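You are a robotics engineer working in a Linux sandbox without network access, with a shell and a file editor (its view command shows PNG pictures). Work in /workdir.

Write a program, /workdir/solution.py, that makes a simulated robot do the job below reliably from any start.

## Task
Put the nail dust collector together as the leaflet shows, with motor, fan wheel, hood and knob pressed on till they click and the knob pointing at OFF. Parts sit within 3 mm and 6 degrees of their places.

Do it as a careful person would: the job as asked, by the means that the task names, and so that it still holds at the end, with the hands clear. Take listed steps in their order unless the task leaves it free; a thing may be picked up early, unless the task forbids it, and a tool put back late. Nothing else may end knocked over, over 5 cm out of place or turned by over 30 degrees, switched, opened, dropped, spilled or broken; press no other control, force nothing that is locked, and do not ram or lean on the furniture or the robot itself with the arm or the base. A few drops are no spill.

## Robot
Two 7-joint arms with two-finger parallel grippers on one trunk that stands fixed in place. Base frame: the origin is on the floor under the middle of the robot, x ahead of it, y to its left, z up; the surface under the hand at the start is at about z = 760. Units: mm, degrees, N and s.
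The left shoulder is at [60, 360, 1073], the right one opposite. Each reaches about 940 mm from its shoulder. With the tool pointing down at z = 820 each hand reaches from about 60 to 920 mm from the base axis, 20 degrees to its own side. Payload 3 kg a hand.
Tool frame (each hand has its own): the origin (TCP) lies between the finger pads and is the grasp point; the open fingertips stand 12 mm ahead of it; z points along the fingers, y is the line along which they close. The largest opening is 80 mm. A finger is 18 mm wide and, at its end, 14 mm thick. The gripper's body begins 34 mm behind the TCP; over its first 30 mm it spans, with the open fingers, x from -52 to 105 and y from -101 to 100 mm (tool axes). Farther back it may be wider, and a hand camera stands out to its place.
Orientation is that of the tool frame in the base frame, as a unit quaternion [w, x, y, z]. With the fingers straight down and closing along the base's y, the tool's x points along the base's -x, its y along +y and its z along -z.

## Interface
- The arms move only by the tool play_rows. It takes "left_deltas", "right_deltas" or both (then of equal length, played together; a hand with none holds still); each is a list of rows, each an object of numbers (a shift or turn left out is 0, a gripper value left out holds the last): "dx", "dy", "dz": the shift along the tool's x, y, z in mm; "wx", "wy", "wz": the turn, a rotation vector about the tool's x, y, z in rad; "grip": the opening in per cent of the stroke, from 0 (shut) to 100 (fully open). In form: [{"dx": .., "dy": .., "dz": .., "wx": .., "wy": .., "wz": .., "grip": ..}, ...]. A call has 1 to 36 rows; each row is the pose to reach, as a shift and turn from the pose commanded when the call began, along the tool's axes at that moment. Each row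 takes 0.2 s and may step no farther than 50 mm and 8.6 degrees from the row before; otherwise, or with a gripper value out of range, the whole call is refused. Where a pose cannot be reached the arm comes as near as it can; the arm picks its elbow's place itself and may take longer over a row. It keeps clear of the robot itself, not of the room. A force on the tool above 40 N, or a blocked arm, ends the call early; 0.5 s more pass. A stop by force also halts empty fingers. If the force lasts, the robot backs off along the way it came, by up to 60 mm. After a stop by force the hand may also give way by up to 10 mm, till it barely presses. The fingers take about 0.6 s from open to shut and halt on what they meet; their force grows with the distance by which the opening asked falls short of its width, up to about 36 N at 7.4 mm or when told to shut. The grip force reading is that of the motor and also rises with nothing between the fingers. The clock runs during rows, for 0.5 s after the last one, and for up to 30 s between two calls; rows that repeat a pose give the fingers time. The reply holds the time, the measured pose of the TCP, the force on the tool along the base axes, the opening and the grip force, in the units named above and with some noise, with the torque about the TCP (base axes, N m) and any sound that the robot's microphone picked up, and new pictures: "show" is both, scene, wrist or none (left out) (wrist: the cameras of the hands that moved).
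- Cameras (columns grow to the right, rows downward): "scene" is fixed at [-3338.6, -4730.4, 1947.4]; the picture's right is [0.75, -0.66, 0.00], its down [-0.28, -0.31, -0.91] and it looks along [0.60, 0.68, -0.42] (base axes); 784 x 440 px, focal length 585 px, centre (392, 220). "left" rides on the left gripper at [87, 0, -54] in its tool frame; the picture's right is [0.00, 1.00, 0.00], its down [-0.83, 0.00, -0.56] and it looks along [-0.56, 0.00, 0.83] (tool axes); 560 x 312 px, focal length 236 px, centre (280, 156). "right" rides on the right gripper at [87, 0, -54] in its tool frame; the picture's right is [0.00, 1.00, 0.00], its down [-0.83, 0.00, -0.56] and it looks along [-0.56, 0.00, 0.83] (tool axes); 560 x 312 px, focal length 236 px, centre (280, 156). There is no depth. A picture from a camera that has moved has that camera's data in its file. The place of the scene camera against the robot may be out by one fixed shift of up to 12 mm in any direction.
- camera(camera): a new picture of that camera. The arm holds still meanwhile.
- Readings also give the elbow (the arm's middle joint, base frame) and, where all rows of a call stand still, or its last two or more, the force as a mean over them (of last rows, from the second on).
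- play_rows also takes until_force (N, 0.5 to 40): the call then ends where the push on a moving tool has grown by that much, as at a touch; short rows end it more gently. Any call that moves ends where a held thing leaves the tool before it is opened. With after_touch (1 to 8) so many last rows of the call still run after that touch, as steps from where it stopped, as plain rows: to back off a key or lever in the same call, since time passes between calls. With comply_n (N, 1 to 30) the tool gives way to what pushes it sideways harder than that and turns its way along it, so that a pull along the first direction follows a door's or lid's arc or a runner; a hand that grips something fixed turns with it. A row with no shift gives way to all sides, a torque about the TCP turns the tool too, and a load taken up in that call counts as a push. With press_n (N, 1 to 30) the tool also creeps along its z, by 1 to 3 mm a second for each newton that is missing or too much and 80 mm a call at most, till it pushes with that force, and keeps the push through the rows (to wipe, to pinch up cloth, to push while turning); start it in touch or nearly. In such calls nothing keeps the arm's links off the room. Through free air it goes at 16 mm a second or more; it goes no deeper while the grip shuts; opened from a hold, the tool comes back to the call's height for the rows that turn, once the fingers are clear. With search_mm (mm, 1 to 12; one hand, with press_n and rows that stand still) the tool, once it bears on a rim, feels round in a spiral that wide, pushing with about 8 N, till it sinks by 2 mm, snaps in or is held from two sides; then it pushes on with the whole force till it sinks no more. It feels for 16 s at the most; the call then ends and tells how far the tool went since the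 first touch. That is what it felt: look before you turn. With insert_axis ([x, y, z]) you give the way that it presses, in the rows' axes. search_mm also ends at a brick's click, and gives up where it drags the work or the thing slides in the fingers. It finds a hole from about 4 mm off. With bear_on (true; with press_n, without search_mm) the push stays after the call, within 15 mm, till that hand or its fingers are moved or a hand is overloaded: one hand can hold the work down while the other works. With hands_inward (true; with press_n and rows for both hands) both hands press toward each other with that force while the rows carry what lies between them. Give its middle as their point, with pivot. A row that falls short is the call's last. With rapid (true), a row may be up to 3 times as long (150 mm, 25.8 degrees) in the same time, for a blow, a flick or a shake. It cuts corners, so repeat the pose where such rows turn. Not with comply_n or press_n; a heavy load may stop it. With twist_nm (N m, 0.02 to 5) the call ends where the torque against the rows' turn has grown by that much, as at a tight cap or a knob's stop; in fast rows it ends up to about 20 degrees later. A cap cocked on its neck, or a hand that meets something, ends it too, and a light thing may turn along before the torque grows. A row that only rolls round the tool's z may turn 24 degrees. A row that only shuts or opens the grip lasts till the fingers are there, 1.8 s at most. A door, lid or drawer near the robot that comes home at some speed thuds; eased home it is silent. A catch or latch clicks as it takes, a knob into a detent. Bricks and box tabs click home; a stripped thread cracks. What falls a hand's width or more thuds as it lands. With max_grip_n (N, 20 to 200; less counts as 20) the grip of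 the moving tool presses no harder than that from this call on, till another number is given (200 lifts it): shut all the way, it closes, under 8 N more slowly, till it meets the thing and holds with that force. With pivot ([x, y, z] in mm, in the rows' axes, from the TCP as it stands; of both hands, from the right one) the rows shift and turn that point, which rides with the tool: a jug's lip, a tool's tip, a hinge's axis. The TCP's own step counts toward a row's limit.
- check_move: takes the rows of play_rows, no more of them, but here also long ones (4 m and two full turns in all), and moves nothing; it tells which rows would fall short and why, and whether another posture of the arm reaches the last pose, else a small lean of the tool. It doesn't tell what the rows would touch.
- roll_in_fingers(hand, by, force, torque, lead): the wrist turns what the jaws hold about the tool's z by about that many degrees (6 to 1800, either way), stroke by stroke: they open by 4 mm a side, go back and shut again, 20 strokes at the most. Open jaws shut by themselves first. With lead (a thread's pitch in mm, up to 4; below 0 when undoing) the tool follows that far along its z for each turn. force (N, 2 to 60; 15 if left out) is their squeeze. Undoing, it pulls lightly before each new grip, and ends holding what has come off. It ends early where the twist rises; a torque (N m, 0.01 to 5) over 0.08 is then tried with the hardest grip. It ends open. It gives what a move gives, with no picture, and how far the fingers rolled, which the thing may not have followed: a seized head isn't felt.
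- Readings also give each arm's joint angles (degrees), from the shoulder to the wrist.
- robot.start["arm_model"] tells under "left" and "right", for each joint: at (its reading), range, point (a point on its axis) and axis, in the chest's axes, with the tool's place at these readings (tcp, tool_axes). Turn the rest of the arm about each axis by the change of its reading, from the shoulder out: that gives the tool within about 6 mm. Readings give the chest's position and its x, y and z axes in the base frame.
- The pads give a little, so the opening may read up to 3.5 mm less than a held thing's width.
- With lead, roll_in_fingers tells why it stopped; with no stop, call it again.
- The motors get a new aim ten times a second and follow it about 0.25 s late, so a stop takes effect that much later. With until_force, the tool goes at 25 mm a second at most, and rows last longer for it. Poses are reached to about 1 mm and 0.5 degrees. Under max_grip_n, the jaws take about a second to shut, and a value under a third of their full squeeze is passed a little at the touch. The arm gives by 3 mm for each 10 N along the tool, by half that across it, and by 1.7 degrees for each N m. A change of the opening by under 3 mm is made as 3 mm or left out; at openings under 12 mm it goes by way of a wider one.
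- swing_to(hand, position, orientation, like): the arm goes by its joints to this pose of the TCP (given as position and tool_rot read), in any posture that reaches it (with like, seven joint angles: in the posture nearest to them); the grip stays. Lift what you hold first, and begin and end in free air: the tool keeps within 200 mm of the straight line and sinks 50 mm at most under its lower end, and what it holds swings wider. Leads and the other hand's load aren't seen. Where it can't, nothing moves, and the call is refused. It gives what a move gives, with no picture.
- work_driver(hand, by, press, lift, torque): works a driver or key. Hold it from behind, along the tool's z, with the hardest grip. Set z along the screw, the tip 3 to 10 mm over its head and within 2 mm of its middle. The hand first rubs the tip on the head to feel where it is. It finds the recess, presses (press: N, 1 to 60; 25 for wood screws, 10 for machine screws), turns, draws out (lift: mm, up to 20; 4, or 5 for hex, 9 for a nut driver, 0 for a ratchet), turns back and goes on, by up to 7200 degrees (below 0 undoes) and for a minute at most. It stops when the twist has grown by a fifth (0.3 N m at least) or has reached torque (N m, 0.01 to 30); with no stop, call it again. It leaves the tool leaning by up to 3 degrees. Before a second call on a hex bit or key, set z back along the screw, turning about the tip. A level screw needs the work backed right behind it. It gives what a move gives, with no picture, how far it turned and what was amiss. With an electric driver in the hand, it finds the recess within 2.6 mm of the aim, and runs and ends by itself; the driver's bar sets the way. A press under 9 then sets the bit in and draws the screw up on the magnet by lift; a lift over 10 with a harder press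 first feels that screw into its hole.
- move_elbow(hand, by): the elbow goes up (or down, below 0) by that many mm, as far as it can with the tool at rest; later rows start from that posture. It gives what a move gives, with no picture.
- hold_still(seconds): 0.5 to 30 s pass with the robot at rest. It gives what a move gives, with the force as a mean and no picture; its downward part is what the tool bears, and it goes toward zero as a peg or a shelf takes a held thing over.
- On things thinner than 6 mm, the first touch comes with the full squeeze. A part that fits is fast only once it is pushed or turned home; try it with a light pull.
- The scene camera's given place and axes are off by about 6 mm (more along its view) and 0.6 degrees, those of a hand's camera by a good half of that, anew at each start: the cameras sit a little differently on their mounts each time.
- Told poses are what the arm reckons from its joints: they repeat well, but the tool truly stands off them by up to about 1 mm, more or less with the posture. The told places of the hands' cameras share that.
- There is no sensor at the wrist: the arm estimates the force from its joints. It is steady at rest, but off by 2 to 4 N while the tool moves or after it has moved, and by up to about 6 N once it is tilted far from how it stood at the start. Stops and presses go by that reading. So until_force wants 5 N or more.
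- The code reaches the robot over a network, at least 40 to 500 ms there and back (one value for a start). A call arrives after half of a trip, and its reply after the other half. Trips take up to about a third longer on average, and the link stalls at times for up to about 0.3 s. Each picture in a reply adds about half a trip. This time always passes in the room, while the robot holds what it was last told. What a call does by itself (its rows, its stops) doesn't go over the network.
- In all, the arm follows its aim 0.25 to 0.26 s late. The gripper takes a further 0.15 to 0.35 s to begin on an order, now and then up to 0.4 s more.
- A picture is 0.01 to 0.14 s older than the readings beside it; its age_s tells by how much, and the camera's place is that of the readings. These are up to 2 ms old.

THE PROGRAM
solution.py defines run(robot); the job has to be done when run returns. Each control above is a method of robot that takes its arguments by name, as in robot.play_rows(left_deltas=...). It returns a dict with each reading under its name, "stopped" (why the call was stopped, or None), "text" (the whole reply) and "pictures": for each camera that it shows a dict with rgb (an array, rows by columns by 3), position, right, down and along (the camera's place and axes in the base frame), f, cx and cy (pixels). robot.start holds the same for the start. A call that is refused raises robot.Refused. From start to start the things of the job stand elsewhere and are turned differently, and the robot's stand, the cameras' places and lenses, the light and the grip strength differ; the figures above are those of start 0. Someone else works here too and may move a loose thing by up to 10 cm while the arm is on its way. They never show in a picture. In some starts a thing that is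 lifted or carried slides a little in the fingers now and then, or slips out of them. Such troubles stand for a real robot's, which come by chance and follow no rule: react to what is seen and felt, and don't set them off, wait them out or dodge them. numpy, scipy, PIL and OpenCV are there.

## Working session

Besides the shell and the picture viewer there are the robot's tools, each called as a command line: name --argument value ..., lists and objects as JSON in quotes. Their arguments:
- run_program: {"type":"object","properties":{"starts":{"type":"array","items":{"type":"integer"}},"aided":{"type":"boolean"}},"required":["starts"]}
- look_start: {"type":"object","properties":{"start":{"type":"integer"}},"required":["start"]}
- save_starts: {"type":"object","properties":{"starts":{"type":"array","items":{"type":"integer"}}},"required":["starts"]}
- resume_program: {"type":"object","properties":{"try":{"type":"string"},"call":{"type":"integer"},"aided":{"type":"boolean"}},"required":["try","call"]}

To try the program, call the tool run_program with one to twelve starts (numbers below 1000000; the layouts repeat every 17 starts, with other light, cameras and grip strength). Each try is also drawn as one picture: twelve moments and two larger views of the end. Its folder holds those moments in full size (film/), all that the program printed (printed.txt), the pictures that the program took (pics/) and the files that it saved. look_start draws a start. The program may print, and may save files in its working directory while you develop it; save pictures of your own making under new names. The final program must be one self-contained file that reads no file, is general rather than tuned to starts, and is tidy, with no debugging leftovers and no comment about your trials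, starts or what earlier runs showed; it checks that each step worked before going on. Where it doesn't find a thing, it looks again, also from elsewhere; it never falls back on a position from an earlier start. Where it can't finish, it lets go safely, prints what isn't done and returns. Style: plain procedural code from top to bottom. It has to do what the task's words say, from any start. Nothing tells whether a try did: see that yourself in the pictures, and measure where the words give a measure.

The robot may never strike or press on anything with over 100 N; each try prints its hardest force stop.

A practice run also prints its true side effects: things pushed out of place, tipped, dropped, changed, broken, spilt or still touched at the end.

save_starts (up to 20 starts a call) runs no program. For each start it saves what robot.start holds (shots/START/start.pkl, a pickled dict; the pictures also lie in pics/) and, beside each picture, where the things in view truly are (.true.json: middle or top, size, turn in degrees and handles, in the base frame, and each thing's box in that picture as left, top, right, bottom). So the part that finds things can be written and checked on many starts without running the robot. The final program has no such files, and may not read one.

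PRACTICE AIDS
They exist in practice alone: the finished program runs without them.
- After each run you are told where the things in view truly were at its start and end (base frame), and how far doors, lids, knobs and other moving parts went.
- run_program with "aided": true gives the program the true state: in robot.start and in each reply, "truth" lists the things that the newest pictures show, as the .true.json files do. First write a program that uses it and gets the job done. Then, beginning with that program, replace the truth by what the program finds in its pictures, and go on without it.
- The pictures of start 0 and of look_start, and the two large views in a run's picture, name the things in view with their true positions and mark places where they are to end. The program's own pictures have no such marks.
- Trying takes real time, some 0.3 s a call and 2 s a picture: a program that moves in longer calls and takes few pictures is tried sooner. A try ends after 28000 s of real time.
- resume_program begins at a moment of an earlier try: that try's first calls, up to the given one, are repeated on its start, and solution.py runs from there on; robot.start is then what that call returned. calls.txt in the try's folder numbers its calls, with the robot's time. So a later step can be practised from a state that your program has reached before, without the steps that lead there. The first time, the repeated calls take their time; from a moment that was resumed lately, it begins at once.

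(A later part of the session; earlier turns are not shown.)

```bash
cd /workdir; wc -l src/*.py; cat src/a_base.py src/b_motion.py src/c_camera.py
```

```text
  118 src/a_base.py
  149 src/b_motion.py
  207 src/c_camera.py
  314 src/d_fit.py
  100 src/e_parts.py
  268 src/f_find.py
  151 src/g_plan.py
  281 src/h_task.py
 1588 total
"""Assembles the nail dust collector: motor, fan wheel, guard, two filters, hood, knob.

Lengths are in mm, angles in degrees, forces in N. A pose is a 4x4 matrix in the base frame.
"""
import itertools

import cv2
import numpy as np
from scipy.optimize import least_squares
from scipy.spatial.transform import Rotation

HANDS = ("left", "right")
SIDE = {"left": 1, "right": -1}
UP = np.array([0.0, 0.0, 1.0])
FINGERS_DOWN = np.diag([-1.0, 1.0, -1.0, 1.0])
ROW_KEYS = ("dx", "dy", "dz", "wx", "wy", "wz")

# The arms and hands.
UPPER_ARM = 327.0
FOREARM = 393.0
WRIST_BEHIND_TCP = 207.0
WRIST_ASIDE = 88.0
MIN_STRETCH = 235.0
MAX_STRETCH = 706.0
MAX_ROLL = 166.0
STROKE = 80.0
TIP = 12.0
FINGER_BLOCKS = ([(9, 0, 12), (9, 14, 12), (9, 0, -7), (9, 14, -7)],
                 [(9, 6, -7), (9, 14, -7), (11, 10, -25), (11, 26, -25), (11, 10, -36), (11, 27, -36)])
PAD_CORNER = np.array([8.7, 9.45, 9.5])
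HAND_BODY = np.array([*itertools.product((-20, 0, 20), range(-100, 101, 20), (-34,)),
                      *itertools.product((-30, 30), range(-90, 91, 30), (-46,)),
                      *itertools.product((-22, 0, 22), (-101, 101), (-55, -75, -95)),
                      *itertools.product((-52,), (-18, 18), (-47, -87)),
                      *itertools.product((73, 110), (-21, 21), (-50, -95))], float)

# Heights of the TCP over the desk: above the parts, and above everything on the desk.
TRAVEL_HEIGHT = 140.0
OVERVIEW_HEIGHT = 330.0
NOMINAL_DESK = 760.0

# The flattest view that is used (distance over height), and the views for calibrating a camera:
# height, roll, lean, and how far the hand stays short of the place.
MAX_SLANT = 2.2
CALIBRATION_VIEWS = ((250, 0, 0, 60), (190, 0, 22, 150), (200, 0, -15, 40), (190, 70, 0, 40), (190, -70, 0, 40), (170, -150, 0, 0))

# What the program knows at the moment; filled in by run().
state = {}


# ---------------------------------------------------------------- poses

def shift(x=0.0, y=0.0, z=0.0):
    pose = np.eye(4)
    pose[:3, 3] = x, y, z
    return pose


def turn(x=0.0, y=0.0, z=0.0):
    pose = np.eye(4)
    pose[:3, :3] = cv2.Rodrigues(np.radians([x, y, z]))[0]
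    return pose


def inverse(pose):
    return np.linalg.inv(pose)


def apply(pose, points):
    return np.asarray(points, float) @ pose[:3, :3].T + pose[:3, 3]


def apply_each(poses, points):
    return points @ poses[:, :3, :3].transpose(0, 2, 1) + poses[:, None, :3, 3]


def unit(vectors):
    return vectors / np.maximum(np.linalg.norm(vectors, axis=-1, keepdims=True), 1e-9)


def wrap(angle):
    return (angle + 180.0) % 360.0 - 180.0


def ramp(values, start, end):
    return np.clip((values - start) / (end - start), 0, 1)


def bearing(vector):
    return np.degrees(np.arctan2(vector[..., 1], vector[..., 0]))


def rotation_vector(pose):
    return Rotation.from_matrix(pose[:3, :3]).as_rotvec(degrees=True)


def lean_of(pose):
    """How an upright thing leans, as a rotation vector in x and y."""
    axis = pose[:3, 2]
    return unit(np.array([-axis[1], axis[0]])) * np.degrees(np.arctan2(np.hypot(*axis[:2]), axis[2]))


def tilt_of(pose):
    return np.degrees(np.arccos(np.clip(pose[..., 2, 2], -1, 1)))


def yaw_of(pose):
    return np.degrees(np.arctan2(pose[..., 1, 0] - pose[..., 0, 1], pose[..., 0, 0] + pose[..., 1, 1]))


def distance(one, other):
    return np.linalg.norm(one[:3, 3] - other[:3, 3])


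def angle_between(one, other):
    return np.linalg.norm(rotation_vector(inverse(one) @ other))


# ---------------------------------------------------------------- moving the arms

def play(hand, rows, **options):
    reply = state["robot"].play_rows(**{hand + "_deltas": rows}, **options)
    state["readings"].update(reply)
    state["clicked"] |= any(sound in str(reply.get("heard")) for sound in ("snap", "click"))
    return reply


def reading(hand, name):
    return np.array(state["readings"][hand + "_" + name], float)


def tool_pose(hand):
    pose = shift(*reading(hand, "position"))
    pose[:3, :3] = Rotation.from_quat(np.roll(reading(hand, "tool_rot"), -1)).as_matrix()
    return pose


def azimuth(hand, position):
    return bearing(position - state["shoulder"][hand])


def wrist_place(hand, tool):
    """Where a tool pose puts the wrist: behind the TCP and off the tool's axis toward the shoulder."""
    axis = tool[..., :3, 2]
    behind = tool[..., :3, 3] - WRIST_BEHIND_TCP * axis
    return behind + WRIST_ASIDE * unit(np.cross(axis, np.cross(state["shoulder"][hand] - behind, axis)))


def stretch(hand, tool):
    return np.linalg.norm(wrist_place(hand, tool) - state["shoulder"][hand], axis=-1)


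def wrist_bend(hand, tool):
    """The angle between the tool and the forearm, with the elbow up."""
    line, reach = unit(wrist_place(hand, tool) - state["shoulder"][hand]), stretch(hand, tool)[..., None]
    fold = np.arccos(np.clip((FOREARM ** 2 + reach ** 2 - UPPER_ARM ** 2) / (2 * FOREARM * reach), -1, 1))
    forearm = line * np.cos(fold) + unit(np.cross(line, np.cross(line, UP))) * np.sin(fold)
    return np.degrees(np.arccos(np.clip((forearm * tool[..., :3, 2]).sum(-1), -1, 1)))


def middle_yaw(hand, tool):
    """The tool's yaw at which the last joint stands in the middle of its range."""
    return azimuth(hand, tool[..., :3, 3]) - 45.0 * SIDE[hand]


def wrist_roll(hand, tool):
    return wrap(yaw_of(tool @ FINGERS_DOWN) - middle_yaw(hand, tool))


def path_coordinates(hand, tool):
    """Position, lean and yaw, with the yaw unwound so that paths keep within the last joint's range."""
    return np.r_[tool[:3, 3], lean_of(tool @ FINGERS_DOWN), middle_yaw(hand, tool) + wrist_roll(hand, tool)]


def row_to(start, goal):
    step = inverse(start) @ goal
    return dict(zip(ROW_KEYS, map(float, np.r_[step[:3, 3], np.radians(rotation_vector(step))])))


def move(hand, *goals, step=30.0, **options):
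    """Takes the tool through the poses on straight lines; tells whether it got there unhindered."""
    corners = [path_coordinates(hand, pose) for pose in (tool_pose(hand), *goals)]
    path = []
    for here, there in zip(corners, corners[1:]):
        way = there - here
        count = int(max(np.linalg.norm(way[:3]) / step, np.linalg.norm(way[3:]) / 7.0)) + 1
        path += [here + way * min(index + 1, count) / count for index in range(count + 1)]
    for first in range(0, len(path), 36):
        start = tool_pose(hand)
        rows = [row_to(start, shift(*at[:3]) @ turn(*at[3:5]) @ turn(z=at[5]) @ FINGERS_DOWN)
                for at in path[first:first + 36]]
        if play(hand, rows, **options)["stopped"]:
            return False
    return distance(tool_pose(hand), goals[-1]) < 5 and angle_between(tool_pose(hand), goals[-1]) < 3


def touch_up(hand, goal):
    """Takes out what a long move left of error."""
    if distance(tool_pose(hand), goal) > 0.4 or angle_between(tool_pose(hand), goal) > 0.4:
        move(hand, goal)


def nudge(hand, way):
    """Shifts the commanded pose by a vector in the base frame, whatever the tool bears on."""
    start = tool_pose(hand)
    return play(hand, [row_to(start, shift(*way * share) @ start) for share in (1 / 3, 2 / 3, 1, 1)])


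def set_opening(hand, opening):
    if abs(opening - reading(hand, "width")) > 1:
        play(hand, [{"grip": 100.0 * min(opening, STROKE) / STROKE}] * 3)


def at_height(tool, height):
    return shift(z=state["desk"] + height - tool[2, 3]) @ tool


def in_free_air(hand, tool):
    """The nearest pose at that height which is within easy reach and lets the hand turn clear of the leaflet."""
    leaflet, roll = state["poses"].get("leaflet"), wrist_roll(hand, tool)
    for _ in range(200):
        if leaflet is not None and apply(inverse(leaflet), tool[:3, 3])[0] < 165:
            way = leaflet[:3, 0]
        elif not MIN_STRETCH + 10 < stretch(hand, tool) < MAX_STRETCH - 3:
            way = turn(z=azimuth(hand, tool[:3, 3]))[:3, 0] * np.sign(MAX_STRETCH - 3 - stretch(hand, tool))
        else:
            break
        tool = shift(*3 * way) @ tool
    return tool @ turn(z=wrap(wrist_roll(hand, tool) - roll))


def rise(hand, height=TRAVEL_HEIGHT):
    tool = tool_pose(hand)
    return tool[2, 3] > state["desk"] + height - 5 or move(hand, in_free_air(hand, at_height(tool, height)))


def travel(hand, goal, height=TRAVEL_HEIGHT):
    """Takes the tool up, across and down to a pose."""
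    if distance(tool_pose(hand), goal) < 12 and angle_between(tool_pose(hand), goal) < 12:
        return move(hand, goal)
    above = in_free_air(hand, at_height(goal, max(height, goal[2, 3] - state["desk"])))
    return rise(hand, height) and move(hand, above, goal)


def approach(hand, goal):
    """Takes the tool to a pose among other things, stopping at a touch on the way down."""
    above = in_free_air(hand, at_height(goal, max(TRAVEL_HEIGHT, goal[2, 3] - state["desk"])))
    return travel(hand, above) and move(hand, goal, step=5, until_force=12)


def keep_elbow_up(hand):
    """Brings back an elbow that has wandered sideways over many moves."""
    if abs(reading(hand, "joint angles")[2]) > 35:
        state["readings"].update(state["robot"].move_elbow(hand=hand, by=200))


def park(hand):
    travel(hand, shift(*state["shoulder"][hand] + [320, 110 * SIDE[hand], 50]) @ FINGERS_DOWN)


def work_with(hand):
    """Gets the other arm out of this one's way."""
    if state["working"] != hand:
        park(state["working"])
        state["working"] = hand


# ---------------------------------------------------------------- cameras

def make_picture(hand, raw):
    told = shift(*raw["position"])
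    told[:3, :3] = Rotation.from_matrix(np.c_[raw["right"], raw["down"], raw["along"]]).as_matrix()
    picture = {"hand": hand, "rgb": np.asarray(raw["rgb"], np.float32), "told": told, "told_f": raw["f"],
               "centre": np.array([raw["cx"], raw["cy"]]) - 0.5,
               "tool": tool_pose(hand), "opening": float(reading(hand, "width"))}
    return prepare(picture)


def mounted(picture, mount):
    """The picture with its camera corrected by a shift, a turn and a change of focal length in per cent."""
    return dict(picture, camera=picture["told"] @ shift(*mount[:3]) @ turn(*mount[3:6]),
                f=picture["told_f"] * (1 + mount[6] / 100))


def colour_gains(picture):
    """Gains that make the speckled desk a neutral mid grey; the camera's last ones where too little of it shows."""
    blurred = cv2.blur(picture["rgb"], (9, 9))
    greyish = (blurred.min(2) > 70) & (blurred.max(2) < 1.4 * blurred.min(2))
    desk = cv2.erode(picture["speckle"] & greyish, np.ones((15, 15))) > 0
    if desk.sum() > 2000:
        state["balance"][picture["hand"]] = 170 / np.median(blurred[desk], 0)
    return state["balance"].get(picture["hand"], np.float32(1.0))


def prepare(picture):
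    """Applies the camera's calibration and colour balance and marks the pixels that the fingers leave free."""
    picture = mounted(picture, state["mount"].get(picture["hand"], np.zeros(7)))
    picture["speckle"] = speckle(cv2.GaussianBlur(picture["rgb"].mean(2), (0, 0), 0.8), 4e-4)
    picture["smooth"] = cv2.GaussianBlur(picture["rgb"] * colour_gains(picture), (0, 0), 0.7)
    picture["maps"] = {}
    picture["free"], picture["usable"] = np.ones((2, *picture["rgb"].shape[:2]), np.uint8)
    for side, corners in itertools.product((1, -1), FINGER_BLOCKS):
        block = (np.array(corners) + [0, picture["opening"] / 2, 0]) * [1, side, 1]
        cover(picture, picture["free"], apply(picture["tool"], np.r_[block, block * [-1, 1, 1]]),
              3 if picture["hand"] in state["mount"] else 14)
    return picture


def without_held(picture):
    """Masks the part that is in the fingers."""
    held = state["held"]
    for shape in SHAPES[kind_of(held["name"])] if held else ():
        cover(picture, picture["free"], apply(picture["tool"] @ held["pose"], shape["rings"].reshape(-1, 3)), 3)
    return picture


def with_housing(picture):
    """The picture with the housing's pose, and with the rim of its well masked so that no part is fitted to that."""
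    housing, usable = state["poses"]["housing"], picture["usable"].copy()
    cv2.polylines(usable, [np.round(project(picture, apply(housing, RIM))).astype(np.int32)], True, 0, 3)
    return picture | {"housing": housing, "usable": usable}


def take_picture(hand):
    return make_picture(hand, state["robot"].camera(camera=hand)["pictures"][hand])


def project(picture, points):
    local = (points - picture["camera"][:3, 3]) @ picture["camera"][:3, :3]
    return picture["centre"] + picture["f"] * local[..., :2] / np.maximum(local[..., 2:], 5.0)


def onto_plane(picture, pixels, z):
    eye = picture["camera"][:3, 3]
    rays = np.c_[(pixels - picture["centre"]) / picture["f"], np.ones(len(pixels))] @ picture["camera"][:3, :3].T
    return eye + rays * (z - eye[2]) / rays[:, 2:]


def sample(image, pixels, method=cv2.INTER_LINEAR):
    grid = pixels.astype(np.float32).reshape(len(pixels), -1, 2)
    return cv2.remap(image, grid, None, method).reshape(pixels.shape[:-1] + image.shape[2:])


def cover(picture, mask, points, margin):
    """Clears the mask where the convex body with these corners shows."""
    hull = cv2.convexHull(np.round(project(picture, points)).astype(np.int32))
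    cv2.fillConvexPoly(mask, hull, 0)
    cv2.polylines(mask, [hull], True, 0, 2 * margin)


def in_sight(picture, points, pixels):
    """Which points are hidden neither by the fingers nor by the housing, where the picture tells its pose."""
    seen = sample(picture["free"], pixels, cv2.INTER_NEAREST) > 0
    if "housing" not in picture:
        return seen
    eye, points = (apply(inverse(picture["housing"]), each) for each in (picture["camera"][:3, 3], points))
    through = points + (eye - points) * (WELL[2] - points[..., 2:]) / (eye[2] - points[..., 2:])
    down_well = (footprint_distance(through, WELL[:2], 0) < 0) & (footprint_distance(points, WELL[:2], 0) < 4)
    beside = footprint_distance(through[..., :2] - BODY["at"], BODY["half"], BODY["radius"]) > 0
    return seen & (down_well | beside | (points[..., 2] > BODY["high"] - 2))


def level_grid(centre, radius, z, cell):
    steps = np.arange(-radius, radius + cell / 2, cell)
    return np.stack(np.broadcast_arrays(centre[0] + steps[None], centre[1] + steps[:, None], z), -1)


def from_above(picture, image, grid, slant=MAX_SLANT):
    """The image laid onto a level grid, and where on the grid it is seen steeply enough."""
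    pixels = project(picture, grid)
    rays = picture["camera"][:3, 3] - grid
    seen = sample(picture["free"], pixels, cv2.INTER_NEAREST) > 0
    return sample(image, pixels), seen & (np.linalg.norm(rays, axis=-1) < slant * rays[..., 2])


def speckle(grey, least):
    """Where an image shows the desk's speckled top."""
    grain = cv2.cornerMinEigenVal(grey / (cv2.blur(grey, (15, 15)) + 30), 7)
    return cv2.morphologyEx((grain > least).astype(np.uint8), cv2.MORPH_CLOSE, np.ones((3, 3)))


def patch_offset(one, other, row, column, half, reach):
    """How far a patch of one map lies shifted in the other, or None without a clear match."""
    wide = half + reach
    score = cv2.matchTemplate(other[row - wide:row + wide + 1, column - wide:column + wide + 1],
                              one[row - half:row + half + 1, column - half:column + half + 1], cv2.TM_CCOEFF_NORMED)
    _, best, _, (u, v) = cv2.minMaxLoc(score)
    if best < 0.7 or min(u, v) == 0 or max(u, v) == 2 * reach:
        return None
    near = score[v - 1:v + 2, u - 1:u + 2]
    slope = np.array([near[1, 2] - near[1, 0], near[2, 1] - near[0, 1]]) / 2
    mixed = (near[2, 2] + near[0, 0] - near[2, 0] - near[0, 2]) / 4
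    bend = np.array([[near[1, 2] + near[1, 0] - 2 * best, mixed], [mixed, near[2, 1] + near[0, 1] - 2 * best]])
    if np.linalg.eigvalsh(bend).max() > -0.04:
        return None
    return np.array([u, v]) - reach - np.linalg.solve(bend, slope)


def speckle_matches(pictures, centre, desk, reach):
    """Pixels at which pairs of pictures show the same spots of the desk."""
    half = 11
    grid = level_grid(centre, 330, desk, 1.0)
    maps, usable = [], []
    for picture in pictures:
        grey, seen = from_above(picture, picture["rgb"].mean(2), grid, 1.9)
        maps.append(cv2.GaussianBlur(grey, (0, 0), 1.0))
        usable.append(cv2.erode(speckle(maps[-1], 6e-5) & seen, np.ones((2 * half + 1,) * 2)))
    matches = []
    for one, other in itertools.combinations(range(len(pictures)), 2):
        spots = np.argwhere((usable[one] & usable[other])[48:-48:14, 48:-48:14]) * 14 + 48
        pairs = []
        for row, column in spots[::len(spots) // 90 + 1]:
            offset = patch_offset(maps[one], maps[other], row, column, half, reach)
            if offset is not None:
                pairs.append([grid[row, column], grid[row, column] + np.r_[offset, 0]])
        if len(pairs) > 5:
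            pairs = np.array(pairs)
            matches.append((one, other, project(pictures[one], pairs[:, 0]), project(pictures[other], pairs[:, 1])))
    return matches


def peak_position(steps, profile):
    index = 1 + np.argmax(profile[1:-1])
    before, top, after = profile[index - 1:index + 2]
    return steps[index] + (steps[1] - steps[0]) * np.clip((after - before) / (4 * top - 2 * before - 2 * after + 1e-9), -1, 1)


def pad_corners(picture):
    """The outer, lower corner of each finger pad's face."""
    corner = PAD_CORNER + [0, picture["opening"] / 2, 0]
    return np.array([corner, corner * [1, -1, 1]])


def pad_pixels(pictures):
    """Where those two corners show in this camera."""
    picture = pictures[0]
    grey = cv2.GaussianBlur(np.median([each["rgb"].mean(2) for each in pictures], 0), (0, 0), 1.0)
    steps, along = np.arange(-4.5, 4.6, 0.15), np.arange(2.5, 7.0, 0.25)
    corners = pad_corners(picture)
    for corner in corners:
        outward = np.array([0, np.sign(corner[1]), 0])
        for across, edge in ((outward, -2 * UP), (UP, -outward), (outward, -1.5 * UP)):
            patch = corner + steps[:, None, None] * across + along[None, :, None] * edge
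            profile = sample(grey, project(picture, apply(picture["tool"], patch)), cv2.INTER_CUBIC).mean(1)
            corner += across * peak_position(steps[2:-2], profile[4:] - profile[:-4])
    return project(picture, apply(picture["tool"], corners))


def mount_misfit(values, pictures, matches, pads):
    """Values: the mount's seven corrections, the desk's height, and a small error of each arm pose."""
    errors = values[8:].reshape(-1, 6)
    views = [mounted(picture, values[:7] + np.r_[error, 0]) for picture, error in zip(pictures, errors)]
    misses = np.concatenate([project(views[other], onto_plane(views[one], here, values[7])) - there
                             for one, other, here, there in matches])
    misses /= 0.25 * (1 + (misses ** 2).sum(1, keepdims=True) / 0.04) ** 0.3
    expected = np.mean([project(mounted(each, values), apply(each["tool"], pad_corners(each))) for each in pictures], 0)
    pad_misses = [] if pads is None else (expected - pads).ravel() / 0.3
    return np.r_[misses.ravel(), pad_misses, values[:7] / [3, 3, 3, 0.4, 0.4, 0.4, 0.1],
                 (errors / [0.15, 0.15, 0.15, 0.03, 0.03, 0.03]).ravel()]


def solve_mount(pictures, centre):
    """The camera's true seat on the hand and the desk's height, or None if the desk was seen too little."""
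    values = np.r_[np.zeros(7), state["desk"], np.zeros(6 * len(pictures))]
    pads = None
    for reach in (20, 4):
        matches = speckle_matches([mounted(picture, values) for picture in pictures], centre, values[7], reach)
        if len(matches) < 6:
            return None
        values = least_squares(mount_misfit, values, args=(pictures, matches, pads), max_nfev=20, x_scale="jac").x
        pads = pad_pixels([mounted(picture, values) for picture in pictures])
    return values[:7], values[7]
```

```bash
cd /workdir; cat src/d_fit.py src/e_parts.py
```

```text
# ---------------------------------------------------------------- fitting shapes to pictures

def outline(block):
    """Points and outward normals round a block's footprint, a rectangle with rounded corners."""
    (half_x, half_y), radius = block["half"], block["radius"]
    hubs = np.array([(1, 1), (-1, 1), (-1, -1), (1, -1)]) * [half_x - radius, half_y - radius]
    centres, angles = [], []
    for index in range(4):
        here, there = hubs[index], hubs[(index + 1) % 4]
        round_count, straight_count = int(3 + radius / 2), int(np.linalg.norm(there - here) / 4)
        centres += [here] * round_count + [here + (there - here) * (k + 0.5) / straight_count for k in range(straight_count)]
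        angles += [index + (k + 0.5) / round_count for k in range(round_count)] + [index + 1] * straight_count
    angles = np.array(angles) * np.pi / 2
    normals = np.c_[np.cos(angles), np.sin(angles), 0 * angles]
    return np.c_[np.array(centres) + block["at"], 0 * angles] + radius * normals, normals


def block(colour, half, radius, low, high, at=(0, 0), bevel=0.0, kind="solid"):
    """An upright block of a part. Of a "hole" or a "top" only the upper rim counts; a "screen" only hides what is behind it."""
    made = {"colour": colour, "half": np.array(half, float), "radius": radius, "low": low, "high": high,
            "at": np.array(at, float), "kind": kind}
    points, normals = outline(made)
    levels = [(0, low), (0, high - bevel), (bevel, high)] if bevel else [(0, low), (0, high)]
    walls = [normals, unit(normals + UP)] if bevel else [normals]
    made["rings"] = np.array([points - inset * normals + z * UP for inset, z in levels])
    made["faces"] = np.array([0 * normals - UP, *walls, 0 * normals + UP])
    return made


def disc(colour, radius, low, high, **more):
    return block(colour, (radius, radius), radius, low, high, **more)


def silhouette(shape, eye):
    """Points, tangents and outward directions of a block's edges as seen from a place in its part's frame."""
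    rings, faces = shape["rings"], shape["faces"]
    tangents = np.cross(UP, faces[1])
    if shape["kind"] in ("hole", "top"):
        return rings[-1], tangents, faces[1] * (1 if shape["kind"] == "top" else -1)
    found = []
    for ring, below, above in zip(rings, faces, faces[1:]):
        rim = ((eye - ring) * below).sum(1) * ((eye - ring) * above).sum(1) < 0
        found.append((ring[rim], tangents[rim], (below + above)[rim]))
    facing = (unit(eye - rings[0]) * faces[1]).sum(1)
    rises = np.arange(1.5, rings[1, 0, 2] - rings[0, 0, 2] - 1, 3.0)[:, None] * UP
    for index in np.flatnonzero(facing * np.roll(facing, 1) < 0):
        index -= abs(facing[index - 1]) < abs(facing[index])
        found.append((rings[0, index] + rises, 0 * rises + UP, 0 * rises + faces[1, index]))
    return [np.concatenate(column) for column in zip(*found)]


def expected_edges(picture, blocks, pose):
    """For each block, the edge points that show and their outward normals in the picture. Blocks are listed from the top."""
    eye = apply(inverse(pose), picture["camera"][:3, 3])
    picture = dict(picture, free=picture["free"].copy())
    edges = []
    for shape in blocks if eye[2] > 0 else blocks[::-1]:
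        if shape["kind"] != "screen" or eye[2] < 0:
            points, tangents, outward = silhouette(shape, eye)
            pixels, ahead, outside = (project(picture, apply(pose, points + 0.2 * way)) for way in (0, tangents, outward))
            normals = unit((ahead - pixels)[:, ::-1] * [1, -1])
            normals *= np.sign(((outside - pixels) * normals).sum(1, keepdims=True))
            shown = in_sight(picture, apply(pose, points), pixels)
            if shown.any():
                edges.append((shape["colour"], points[shown], pixels[shown], normals[shown]))
        if shape["kind"] != "hole":
            cover(picture, picture["free"], apply(pose, shape["rings"].reshape(-1, 3)), 1)
    return edges


def edge_offsets(picture, colour, pixels, normals, reach):
    """How far along each normal the thing's colour really ends; NaN where no edge shows."""
    steps = np.arange(-reach - 2.5, reach + 2.6, 0.5)
    lines = (pixels[:, None, None] + steps[:, None, None] * normals[:, None, None]
             + np.array([-1.0, 0.0, 1.0])[:, None] * (normals[:, ::-1] * [1, -1])[:, None, None])
    rgb = sample(picture["smooth"], lines).mean(2)
    contrast = np.linalg.norm(rgb[:, 6:-2] - rgb[:, 2:-6], axis=2)
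    before, middle, after = contrast[:, :-2], contrast[:, 1:-1], contrast[:, 2:]
    leaving = 0.2
    if colour != "any":
        member = sample(colour_map(picture, colour), lines).mean(2)
        leaving = np.clip(member[:, 1:-9] - member[:, 9:-1], 0, 1)
    usable = sample(picture["usable"], lines[:, 5:-5, 1], cv2.INTER_NEAREST)
    score = ((middle >= before) & (middle >= after)) * np.sqrt(middle) * leaving * usable
    index = np.arange(len(pixels)), np.argmax(score * np.exp(-(steps[5:-5] / reach) ** 2), 1)
    fine = (after - before)[index] / (4 * middle - 2 * before - 2 * after + 1e-6)[index]
    return np.where(score[index] > 0.6, steps[5:-5][index[1]] + 0.5 * fine, np.nan)


def nudged(pose, step, axes):
    """The pose shifted and turned by six small values, along and about the axes of another frame."""
    return axes @ shift(*step[:3]) @ turn(*step[3:]) @ inverse(axes) @ pose


def fit_pose(blocks, pictures, guess, slack, axes=None):
    """Pulls a shape onto the edges in the pictures. Slack says how far off the guess may be along each of the axes.

    Gives the pose and, for each picture, the share of its edges that were found in place.
    """
    axes = guess if axes is None else axes
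    step = np.zeros(6)
    nearest = min(distance(picture["camera"], guess) / picture["f"] for picture in pictures)
    for reach in np.geomspace(np.clip(max(slack[:3]) / nearest, 4, 14), 2, 6):
        pose = nudged(guess, step, axes)
        variants = [nudged(guess, step + 0.01 * way, axes) for way in np.eye(6)]
        slopes, offsets, owners = [np.zeros((0, 6))], [np.zeros(0)], []
        for index, picture in enumerate(pictures):
            for colour, points, pixels, normals in expected_edges(picture, blocks, pose):
                offsets.append(edge_offsets(picture, colour, pixels, normals, reach))
                slopes.append(np.array([((project(picture, apply(variant, points)) - pixels) * normals).sum(1)
                                        for variant in variants]).T / 0.01)
                owners += [index] * len(points)
        slopes, offsets = np.concatenate(slopes), np.nan_to_num(np.concatenate(offsets), nan=1e4)
        change = np.zeros(6)
        for scale in np.geomspace(reach / 2, reach / 6, 5):
            weighted = slopes.T / (1 + ((offsets - slopes @ change) / scale) ** 2) ** 1.5
            change = np.linalg.solve(weighted @ slopes + np.diag(1 / np.square(slack)),
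                                     weighted @ offsets - step / np.square(slack))
        step += change
    in_place = np.bincount(owners, np.abs(offsets - slopes @ change) < 0.9, len(pictures))
    return nudged(guess, step, axes), in_place / np.maximum(np.bincount(owners, minlength=len(pictures)), 15)


def colour_map(picture, colour):
    """How much each pixel looks like one of the colours that tell the things apart."""
    if colour not in picture["maps"]:
        red, green, blue = np.moveaxis(np.log(picture["smooth"] + 15), 2, 0)
        light = np.log(picture["smooth"].mean(2) + 15)
        grey = ramp(np.hypot(red - green, blue - green), 0.24, 0.13)
        recipes = {
            "darker": lambda: -light / 0.4,
            "lighter": lambda: light / 0.3,
            "bluer": lambda: (blue - red) / 0.4,
            "orange": lambda: ramp(red - blue, 0.3, 1.0) * ramp(green - blue, 0.1, 0.35),
            "brass": lambda: ramp(green - blue, 0.04, 0.2) * ramp(red - blue, -0.1, 0.1),
            "not brass": lambda: 1 - colour_map(picture, "brass"),
            "red": lambda: cv2.dilate(ramp(red - green, 0.05, 0.2), np.ones((5, 5))),
            "pink": lambda: ramp(red - green, 0.04, 0.15) * ramp(red - green, 0.55, 0.4) * ramp(blue - green, -0.2, -0.08),
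            "blue": lambda: ramp(blue - red, 0.25, 0.5) * ramp(blue - green, 0.06, 0.14),
            "deep blue": lambda: ramp(blue - red, 0.55, 0.9) * ramp(blue - green, 0.15, 0.3),
            "amber": lambda: ramp(red - blue, 0.25, 0.55) * ramp(green - blue, 0.05, 0.2),
            "board": lambda: ramp(blue - red, 0.1, 0.2) * ramp(light, 4.4, 4.7),
            "black": lambda: ramp(light, 4.9, 4.5) * ramp(np.abs(blue - green), 0.35, 0.2) * ramp(red - green, 0.3, 0.1),
            "paper": lambda: ramp(blue - green, 0.06, 0.0) * grey * ramp(light, 5.3, 5.0),
            "shaded paper": lambda: 0.6 * np.maximum(colour_map(picture, "paper"), colour_map(picture, "black")),
            "steel": lambda: grey * ramp(light, 4.4, 4.7),
            "white": lambda: grey * ramp(light, 4.8, 5.15),
            "plain": lambda: ramp(cv2.medianBlur(np.hypot(*np.gradient(light)), 3), 0.03, 0.012),
            "cream": lambda: ramp(red - blue, 0.05, 0.13) * ramp(red - green, 0.2, 0.12) * ramp(light, 4.4, 4.7),
            "speckled": lambda: picture["speckle"] * cv2.blur(grey * ramp(light, 4.3, 4.7), (5, 5)),
            "ground": lambda: np.maximum(colour_map(picture, "board"), colour_map(picture, "speckled")),
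            "bare board": lambda: colour_map(picture, "board") * ramp(blue - red, 0.2, 0.3),
            "faintly plain": lambda: 0.45 * colour_map(picture, "plain"),
            "plain steel": lambda: colour_map(picture, "steel") * colour_map(picture, "plain"),
            "plain white": lambda: colour_map(picture, "white") * colour_map(picture, "plain"),
        }
        picture["maps"][colour] = recipes[colour]().astype(np.float32)
    return picture["maps"][colour]


def footprint_distance(points, half, radius):
    """Signed distance in the plane from a rounded rectangle."""
    beyond = np.abs(points[..., :2]) - half + radius
    return np.linalg.norm(np.maximum(beyond, 0), axis=-1) + np.minimum(beyond.max(-1), 0) - radius


def patch(colour, share, z, half, radius=0.0, at=(0, 0), band=99.0):
    """A level area, or a band along its border, that has a colour: the share runs from a poor match to a full one."""
    return {"colour": colour, "share": share, "z": z, "half": half, "radius": radius, "at": at, "band": band}


def patch_mask(area, points):
    inside = -footprint_distance(points[..., :2] - area["at"], area["half"], area["radius"])
    return (inside >= 0) & (inside <= area["band"])


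def stands_free(pose):
    """Tells whether a part stands upright at the desk's level, and not in the housing."""
    housing = state["poses"].get("housing")
    return pose[2, 2] > 0.95 and pose[2, 3] < state["desk"] + 20 and (housing is None or distance(pose, housing) > 75)


def top_shows(kind, picture, pose):
    """From 0 to 1, how well the shaft or mark on a round part's top shows; nearly 1 if it is turned away."""
    if apply(inverse(pose), picture["camera"][:3, 3])[2] < 60:
        return 0.85
    return ramp(fit_pose(SHAPES[kind][:1], [picture], pose, np.full(6, 0.5))[1][0], 0.1, 0.6)


def colour_match(kind, picture, pose):
    """How well the picture's colours fit a thing at that pose, from 0 to 1."""
    if kind in PAINT and not stands_free(pose):
        shown, coloured = painted_area(kind, picture, pose[None])
        return ramp((coloured[0] + 80) / (shown[0] + 80), 0.15, 0.4) * (top_shows(kind, picture, pose) if kind in ROLLERS else 1)
    match = 1.0
    for area in LOOKS[kind]:
        points = level_grid(area["at"], max(area["half"]), area["z"], 1.5)
        pixels = project(picture, apply(pose, points[patch_mask(area, points)]))
        seen = sample(picture["free"], pixels, cv2.INTER_NEAREST) > 0
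        share = sample(colour_map(picture, area["colour"]), pixels)[seen].sum() / max(seen.sum(), 1)
        match *= ramp(share, *area["share"]) if seen.mean() > 0.2 else 0.5
    return match


def skin(shape):
    """Points on a block and their normals, scaled by area. A "hole" has only walls, a "top" only ends, a "frame" open ends."""
    rim, walls, height = shape["rings"][0], shape["faces"][1], shape["high"] - shape["low"]
    widths = np.linalg.norm(np.roll(rim, 1, 0) - np.roll(rim, -1, 0), axis=1, keepdims=True) / 2
    pieces = []
    if shape["kind"] != "top":
        pieces += [(rim[k::2] + (0.25 + k / 2) * height * UP, (walls * widths)[k::2] * height) for k in (0, 1)]
    if shape["kind"] == "frame":
        pieces += [((rim - 1.5 * walls)[::2] + height * UP, 12 * widths[::2] * UP)]
    elif shape["kind"] != "hole":
        steps = np.linspace(-8 / 9, 8 / 9, 9)
        spots = np.array([*itertools.product(steps, steps, (0,))]) * [*shape["half"], 0]
        spots = spots[footprint_distance(spots, shape["half"], shape["radius"]) < 0] + [*shape["at"], 0]
        area = np.prod(shape["half"] * 2 / 9)
        pieces += [(spots + shape[end] * UP, 0 * spots + sign * area * UP) for end, sign in (("low", -1), ("high", 1))]
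    return [np.concatenate(column) for column in zip(*pieces)]


def painted_area(kind, picture, poses):
    """For each pose of a part: how much of its coloured skin would show, and how much of that has the colour."""
    shown = coloured = 0
    for shape in PAINT[kind]:
        points, normals = (apply_each(poses, each) for each in skin(shape))
        pixels = project(picture, points)
        facing = (unit(picture["camera"][:3, 3] - points) * (normals - poses[:, None, :3, 3])).sum(2)
        area = np.maximum(facing, 0) * in_sight(picture, points, pixels)
        shown += area.sum(1)
        coloured += (area * sample(colour_map(picture, shape["colour"]), pixels)).sum(1)
    return shown, coloured


def likely_poses(kind, picture, centre, radius, count):
    """Level poses near a place at which the picture has a thing's pattern of colours, the best first."""
    size = max(max(np.abs(area["at"]) + area["half"]) for area in LOOKS[kind])
    cell = 2.0 if size < 40 else 4.0
    z = state["desk"] + RESTING_HEIGHT[kind]
    local = level_grid((0, 0), cell * int(1.3 * size / cell), 0.0, cell)
    layers = []
    for area in LOOKS[kind]:
        member, seen = from_above(picture, colour_map(picture, area["colour"]), level_grid(centre, radius, z + area["z"], cell))
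        layers.append(np.where(seen, member, np.float32(np.mean(area["share"]))))
    yaws = np.zeros(1) if kind in ("motor", "wheel", "knob") else np.arange(0, SYMMETRY[kind], 7.5)
    scores = np.ones((len(yaws),) + layers[0].shape, np.float32)
    for (index, yaw), (area, layer) in itertools.product(enumerate(yaws), list(zip(LOOKS[kind], layers))):
        kernel = patch_mask(area, apply(turn(z=-yaw), local)).astype(np.float32)
        share = cv2.filter2D(layer, -1, kernel / kernel.sum(), borderType=cv2.BORDER_CONSTANT)
        scores[index] *= np.tanh(np.maximum((share - area["share"][0]) / (area["share"][1] - area["share"][0]), 0))
    grid, poses = level_grid(centre, radius, z, cell), []
    while len(poses) < count and scores.max() > 0.03:
        index, row, column = np.unravel_index(scores.argmax(), scores.shape)
        poses.append(shift(*grid[row, column]) @ turn(z=yaws[index]))
        near = np.linalg.norm(grid - grid[row, column], axis=-1) < 25
        scores[(np.abs(wrap(yaws - yaws[index])) < 40)[:, None, None] & near] = 0
    return poses


def turned_to_mark(pictures, knob):
    """The knob's pose, turned so that its -y runs along the white mark."""
    yaws = np.arange(-184.0, 185.0, 2.0)
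    lines = np.array([apply(knob @ turn(z=yaw), [(x, -y, 16) for x in (-1, 0, 1) for y in range(3, 11)]) for yaw in yaws])
    light = sum(sample(colour_map(picture, "lighter"), project(picture, lines)).mean(1) for picture in pictures)
    return knob @ turn(z=peak_position(yaws, light))


def squared_to_mark(picture, knob):
    """The knob's pose, turned a little so that its y runs exactly between the long edges of the mark."""
    across, along = np.arange(-4.5, 4.6, 0.15), np.arange(-10.5, -2, 0.5)
    points = np.stack(np.broadcast_arrays(across, along[:, None], 16.4), -1)
    for _ in range(3):
        light = sample(picture["smooth"].mean(2), project(picture, apply(knob, points)), cv2.INTER_CUBIC)
        middles = [(peak_position(across[3:-3], slope) + peak_position(across[3:-3], -slope)) / 2
                   for slope in light[:, 6:] - light[:, :-6]]
        knob = knob @ turn(z=-np.degrees(np.arctan(np.polyfit(along, middles, 1)[0])))
    return knob


def share_in_view(kind, picture, pose):
    points = apply(pose, np.concatenate([shape["rings"][-1] for shape in SHAPES[kind] if shape["kind"] != "screen"]))
    rays = picture["camera"][:3, 3] - points
    steep = np.linalg.norm(rays, axis=1) < MAX_SLANT * rays[:, 2]
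    return np.mean(steep & in_sight(picture, points, project(picture, points)))


def match(kind, pictures, guess, slack, axes=None):
    """Fits a thing to those pictures that show it; gives a score from 0 to 1, led by the close ones, and the pose."""
    pictures = [picture for picture in pictures if share_in_view(kind, picture, guess) > 0.15]
    if not pictures:
        return 0.0, guess
    if kind == "knob":
        marked = turned_to_mark(pictures, fit_pose(SHAPES[kind][1:], pictures, guess, slack, axes)[0])
        guess = guess @ turn(z=yaw_of(inverse(guess) @ marked))
    pose, edges = fit_pose(state["shapes"][kind], pictures, guess, slack, axes)
    sizes = np.array([SHAPES[kind][-1]["half"].max() * picture["f"] / distance(picture["camera"], pose) for picture in pictures])
    shares = np.array([share_in_view(kind, picture, pose) for picture in pictures])
    weights = shares ** 2 * (sizes / 17) ** 3
    score = weights @ (edges * [colour_match(kind, picture, pose) for picture in pictures]) / (weights.sum() + 0.02)
    return score * (ramp(shares.sum(), 0.3, 1.2) if kind in ROLLERS else 1), pose


def search(kind, pictures, centre, radius):
    """Poses at which the pictures show a thing of that kind, each with its score, the best first."""
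    seen = [match(kind, [picture], guess, RESTING_SLACK[kind])
            for picture in pictures for guess in likely_poses(kind, picture, centre, radius, 4)]
    distinct = []
    for score, pose in sorted(seen, key=lambda each: -each[0]):
        if score > 0.15 and not any(distance(pose, other) < 12 and angle_between(pose, other) < 15 for other in distinct):
            distinct.append(pose)
    return sorted((match(kind, pictures, pose, RESTING_SLACK[kind]) for pose in distinct[:8]), key=lambda each: -each[0])


# ---------------------------------------------------------------- the parts

# A part's origin is the middle of its underside. The housing's lies under the motor's seat, with x toward
# the controls and y from OFF toward MAX.
WELL = np.array([59.0, 49.0, 70.0])
RIM = [(61, 51, 70), (-61, 51, 70), (-61, -51, 70), (61, -51, 70)]
BODY = block("lighter", (100, 70), 14, 0, 66, at=(22, 0), bevel=2)
SEATS = {"motor": (0, 0, 7.6), "wheel": (0, 0, 30), "guard": (0, 0, 53.6), "filter 1": (-34, 0, 56.6),
         "filter 2": (34, 0, 56.6), "hood": (0, 0, 66), "knob": (96, -16, 66)}
SHAPES = {
    "housing": [disc("any", 10, 66, 76, at=(96, -16), kind="screen"),
                block("any", (64, 54), 2, 66, 70, kind="screen"),
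                disc("darker", 2.4, 66, 66.2, at=(96, -37), kind="top"),
                disc("darker", 2.6, 66, 66.2, at=(96, 44), kind="top"),
                BODY],
    "motor": [disc("any", 3, 22.5, 34, bevel=0.6), disc("any", 18, 20.3, 22.2, bevel=1.3),
              disc("not brass", 18, 15.6, 20.3), disc("brass", 18, 8.5, 15.6), disc("any", 18, 0, 8.5, kind="screen")],
    "wheel": [disc("any", 11, 3, 21, bevel=0.7), disc("orange", 43, 0, 2.8)],
    "guard": [block("any", (7, 45.5), 1.5, 3, 15, bevel=1), block("darker", (60.4, 50.4), 3, 0, 3)],
    "filter": [block("lighter", (22.8, 46.8), 0.5, 0, 22, kind="hole"), block("bluer", (25.9, 49.9), 2, 0, 22)],
    "hood": [block("any", (54, 14), 11, 19, 35.4, at=(0, -40), bevel=3.8), block("pink", (68, 58), 3.5, 0, 19)],
    "knob": [block("lighter", (1.8, 5.8), 0.2, 16, 16.4, at=(0, -6.2), kind="top"), disc("darker", 13.9, 0, 16, bevel=1)],
    "leaflet": [*(block("any", (210, 8), 1, z, z + 30, at=(-210, 0.525 * z - 88), kind="screen") for z in range(0, 270, 30)),
                block("cream", (210, 96), 1, 0, 1, at=(-210, 0), kind="top")],
}
# The pattern of colours that a thing shows from above as it stands on the desk.
LOOKS = {
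    "housing": [patch("plain white", (0.35, 0.7), 66, (24, 64), at=(93, 0)),
                patch("plain white", (0.15, 0.6), 66, (97, 67), 12, at=(22, 0), band=10),
                patch("plain white", (0.9, 0.45), 66, (112, 82), 22, at=(22, 0), band=8),
                patch("red", (-0.7, 0.3), 66, (5, 5), at=(96, -37))],
    "motor": [patch("steel", (0.35, 0.7), 22, (16, 16), 16, band=10), patch("plain", (0.0, 0.45), 22, (14, 14), 14, band=6),
              patch("plain", (1.0, 0.55), 26, (4, 4), 4), patch("plain steel", (0.6, 0.25), 22, (25, 25), 25, band=7),
              patch("ground", (0.05, 0.35), 12, (42, 42), 42, band=12)],
    "wheel": [patch("orange", (0.5, 0.95), 5, (41, 41), 41), patch("orange", (0.6, 0.1), 5, (56, 56), 56, band=8)],
    "guard": [patch("black", (0.55, 0.88), 3, (59, 49)), patch("black", (0.4, 0.9), 3, (59, 49), band=6),
              patch("ground", (0.25, 0.7), 3, (76, 66), band=12)],
    "filter": [patch("paper", (0.4, 0.8), 21, (20, 44)), patch("blue", (0.0, 0.4), 22, (27, 51), band=4)],
    "hood": [patch("pink", (0.4, 0.85), 19, (66, 38), at=(0, 18)), patch("pink", (0.7, 0.15), 35, (48, 10), at=(0, -40)),
             patch("pink", (0.8, 0.35), 15, (83, 73), band=10)],
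    "knob": [patch("black", (0.4, 0.72), 16, (13, 13), 13), patch("steel", (0.0, 0.1), 16, (11, 11), 11),
             patch("ground", (0.3, 0.75), 9, (28, 28), 28, band=8)],
    "leaflet": [patch("cream", (0.4, 0.85), 1, (22, 90), at=(-24, 0)), patch("ground", (0.3, 0.8), 1, (12, 95), at=(14, 0)),
                patch("ground", (0.1, 0.7), 1, (40, 8), at=(-40, -106))],
}
# The coloured surfaces by which a part is known however it lies.
PAINT = {
    "motor": [disc("amber", 18, 8.5, 15.6, kind="hole"), disc("faintly plain", 13, 0, 22, kind="top")],
    "wheel": [disc("orange", 42, 0, 10)],
    "guard": [block("black", (60, 50), 3, 0, 4, kind="top")],
    "filter": [block("deep blue", (26, 50), 2, 0, 22, kind="frame"), block("shaded paper", (22, 46), 1, 1, 21, kind="top")],
    "hood": [block("pink", (68, 58), 3.5, 0, 19, kind="hole"), block("pink", (68, 41), 1, 19, 19, at=(0, 17), kind="top")],
    "knob": [disc("black", 14, 0, 16)],
}
# The turn after which a thing is the same again, the height over the desk at which it is looked for,
# and how far off a first sighting may be (x, y, z, and turns about them).
SYMMETRY = {"housing": 360, "motor": 0, "wheel": 0, "guard": 180, "filter": 180, "hood": 360, "knob": 360, "leaflet": 360}
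BOARD = 6.0
RESTING_HEIGHT = dict.fromkeys(SHAPES, BOARD) | {"housing": 0.0, "leaflet": 0.0, "guard": 10.0}
RESTING_SLACK = dict.fromkeys(SHAPES, (8, 8, 3, 3, 3, 10)) | {
    "housing": (10, 10, 0.5, 0.001, 0.001, 10), "leaflet": (10, 10, 0.1, 0.001, 0.001, 10), "guard": (12, 12, 3, 6, 6, 10)}

# Where the fingertips go on a part; how the hand may be turned, set off, raised and tipped sideways there;
# the fingers' opening when they approach it, hold it and let it go; and how far over its seat they do that.
ALL_ROUND = range(0, 360, 30)
SIDEWAYS = range(-25, 26, 5)
PLAIN_GRIP = {"spins": ALL_ROUND, "leans": range(-30, 31, 6), "offsets": (0,), "raises": (0,), "tips": (0,), "gap": 0}
GRIPS = {
    "motor": PLAIN_GRIP | {"at": (0, 0, 23), "open": 20, "width": 6, "release": 14},
    "wheel": PLAIN_GRIP | {"at": (0, 0, 15.8), "open": 34, "width": 22, "release": 28},
    "guard": PLAIN_GRIP | {"at": (0, 0, 4), "spins": (90, 270), "offsets": range(-30, 31, 15), "tips": SIDEWAYS,
                           "open": 24, "width": 14, "release": 22},
    "filter": PLAIN_GRIP | {"at": (0, 0, 7.5), "spins": (90, 270), "offsets": range(-30, 31, 15), "tips": SIDEWAYS,
                            "raises": (0, 7.5), "open": 62, "width": 52, "release": 54.6, "gap": 7.5},
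    "hood": PLAIN_GRIP | {"at": (0, -40, 20.5), "spins": (0, 180), "offsets": range(-24, 25, 12), "tips": SIDEWAYS,
                          "open": 40, "width": 28, "release": 38},
    "knob": PLAIN_GRIP | {"at": (0, 0, 2.5), "spins": (-40, -20, 0, 20, 40, 140, 160, 180, 200, 220), "raises": (0, 5),
                          "open": 40, "width": 28, "release": 34},
}
REGRIP_COST = 10.0
# The parts that can topple and roll, and how they can be held then: the width, frames with y across
# their sides, ends or shaft, and how far the fingertips reach past these.
ROLLERS = {
    "motor": [(36, [shift(z=z) @ turn(z=spin) for z in (5, 11, 17) for spin in ALL_ROUND], 5.5),
              (22.2, [shift(z=11.1) @ turn(x=side) for side in (90, -90)], -4.5),
              (6, [shift(z=31) @ turn(z=spin) for spin in ALL_ROUND], 4)],
    "knob": [(28, [shift(z=8) @ turn(z=spin) for spin in ALL_ROUND], 5.5),
             (16, [shift(z=8) @ turn(x=side) for side in (90, -90)], 2)],
}
# Heights in the housing at which a part is lined up, and at which it first meets its seat's rim.
LINE_UP_HEIGHT = 92.0
ENTRY_HEIGHT = {"motor": 14, "wheel": 42, "guard": 70, "filter 1": 70, "filter 2": 70, "hood": 79, "knob": 76}
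# How low a part can lie in the well, with the parts before it fitted.
WELL_FLOOR = {"motor": 7, "wheel": 7, "guard": 30, "filter": 56, "hood": 66, "knob": 66}
# The height at which shut fingertips press on the parts that click.
PRESS_HEIGHT = {"motor": 34, "wheel": 21, "hood": 19, "knob": 16.4}
PRESS_FORCE = 35.0
GUIDE_FORCE = 15.0
```

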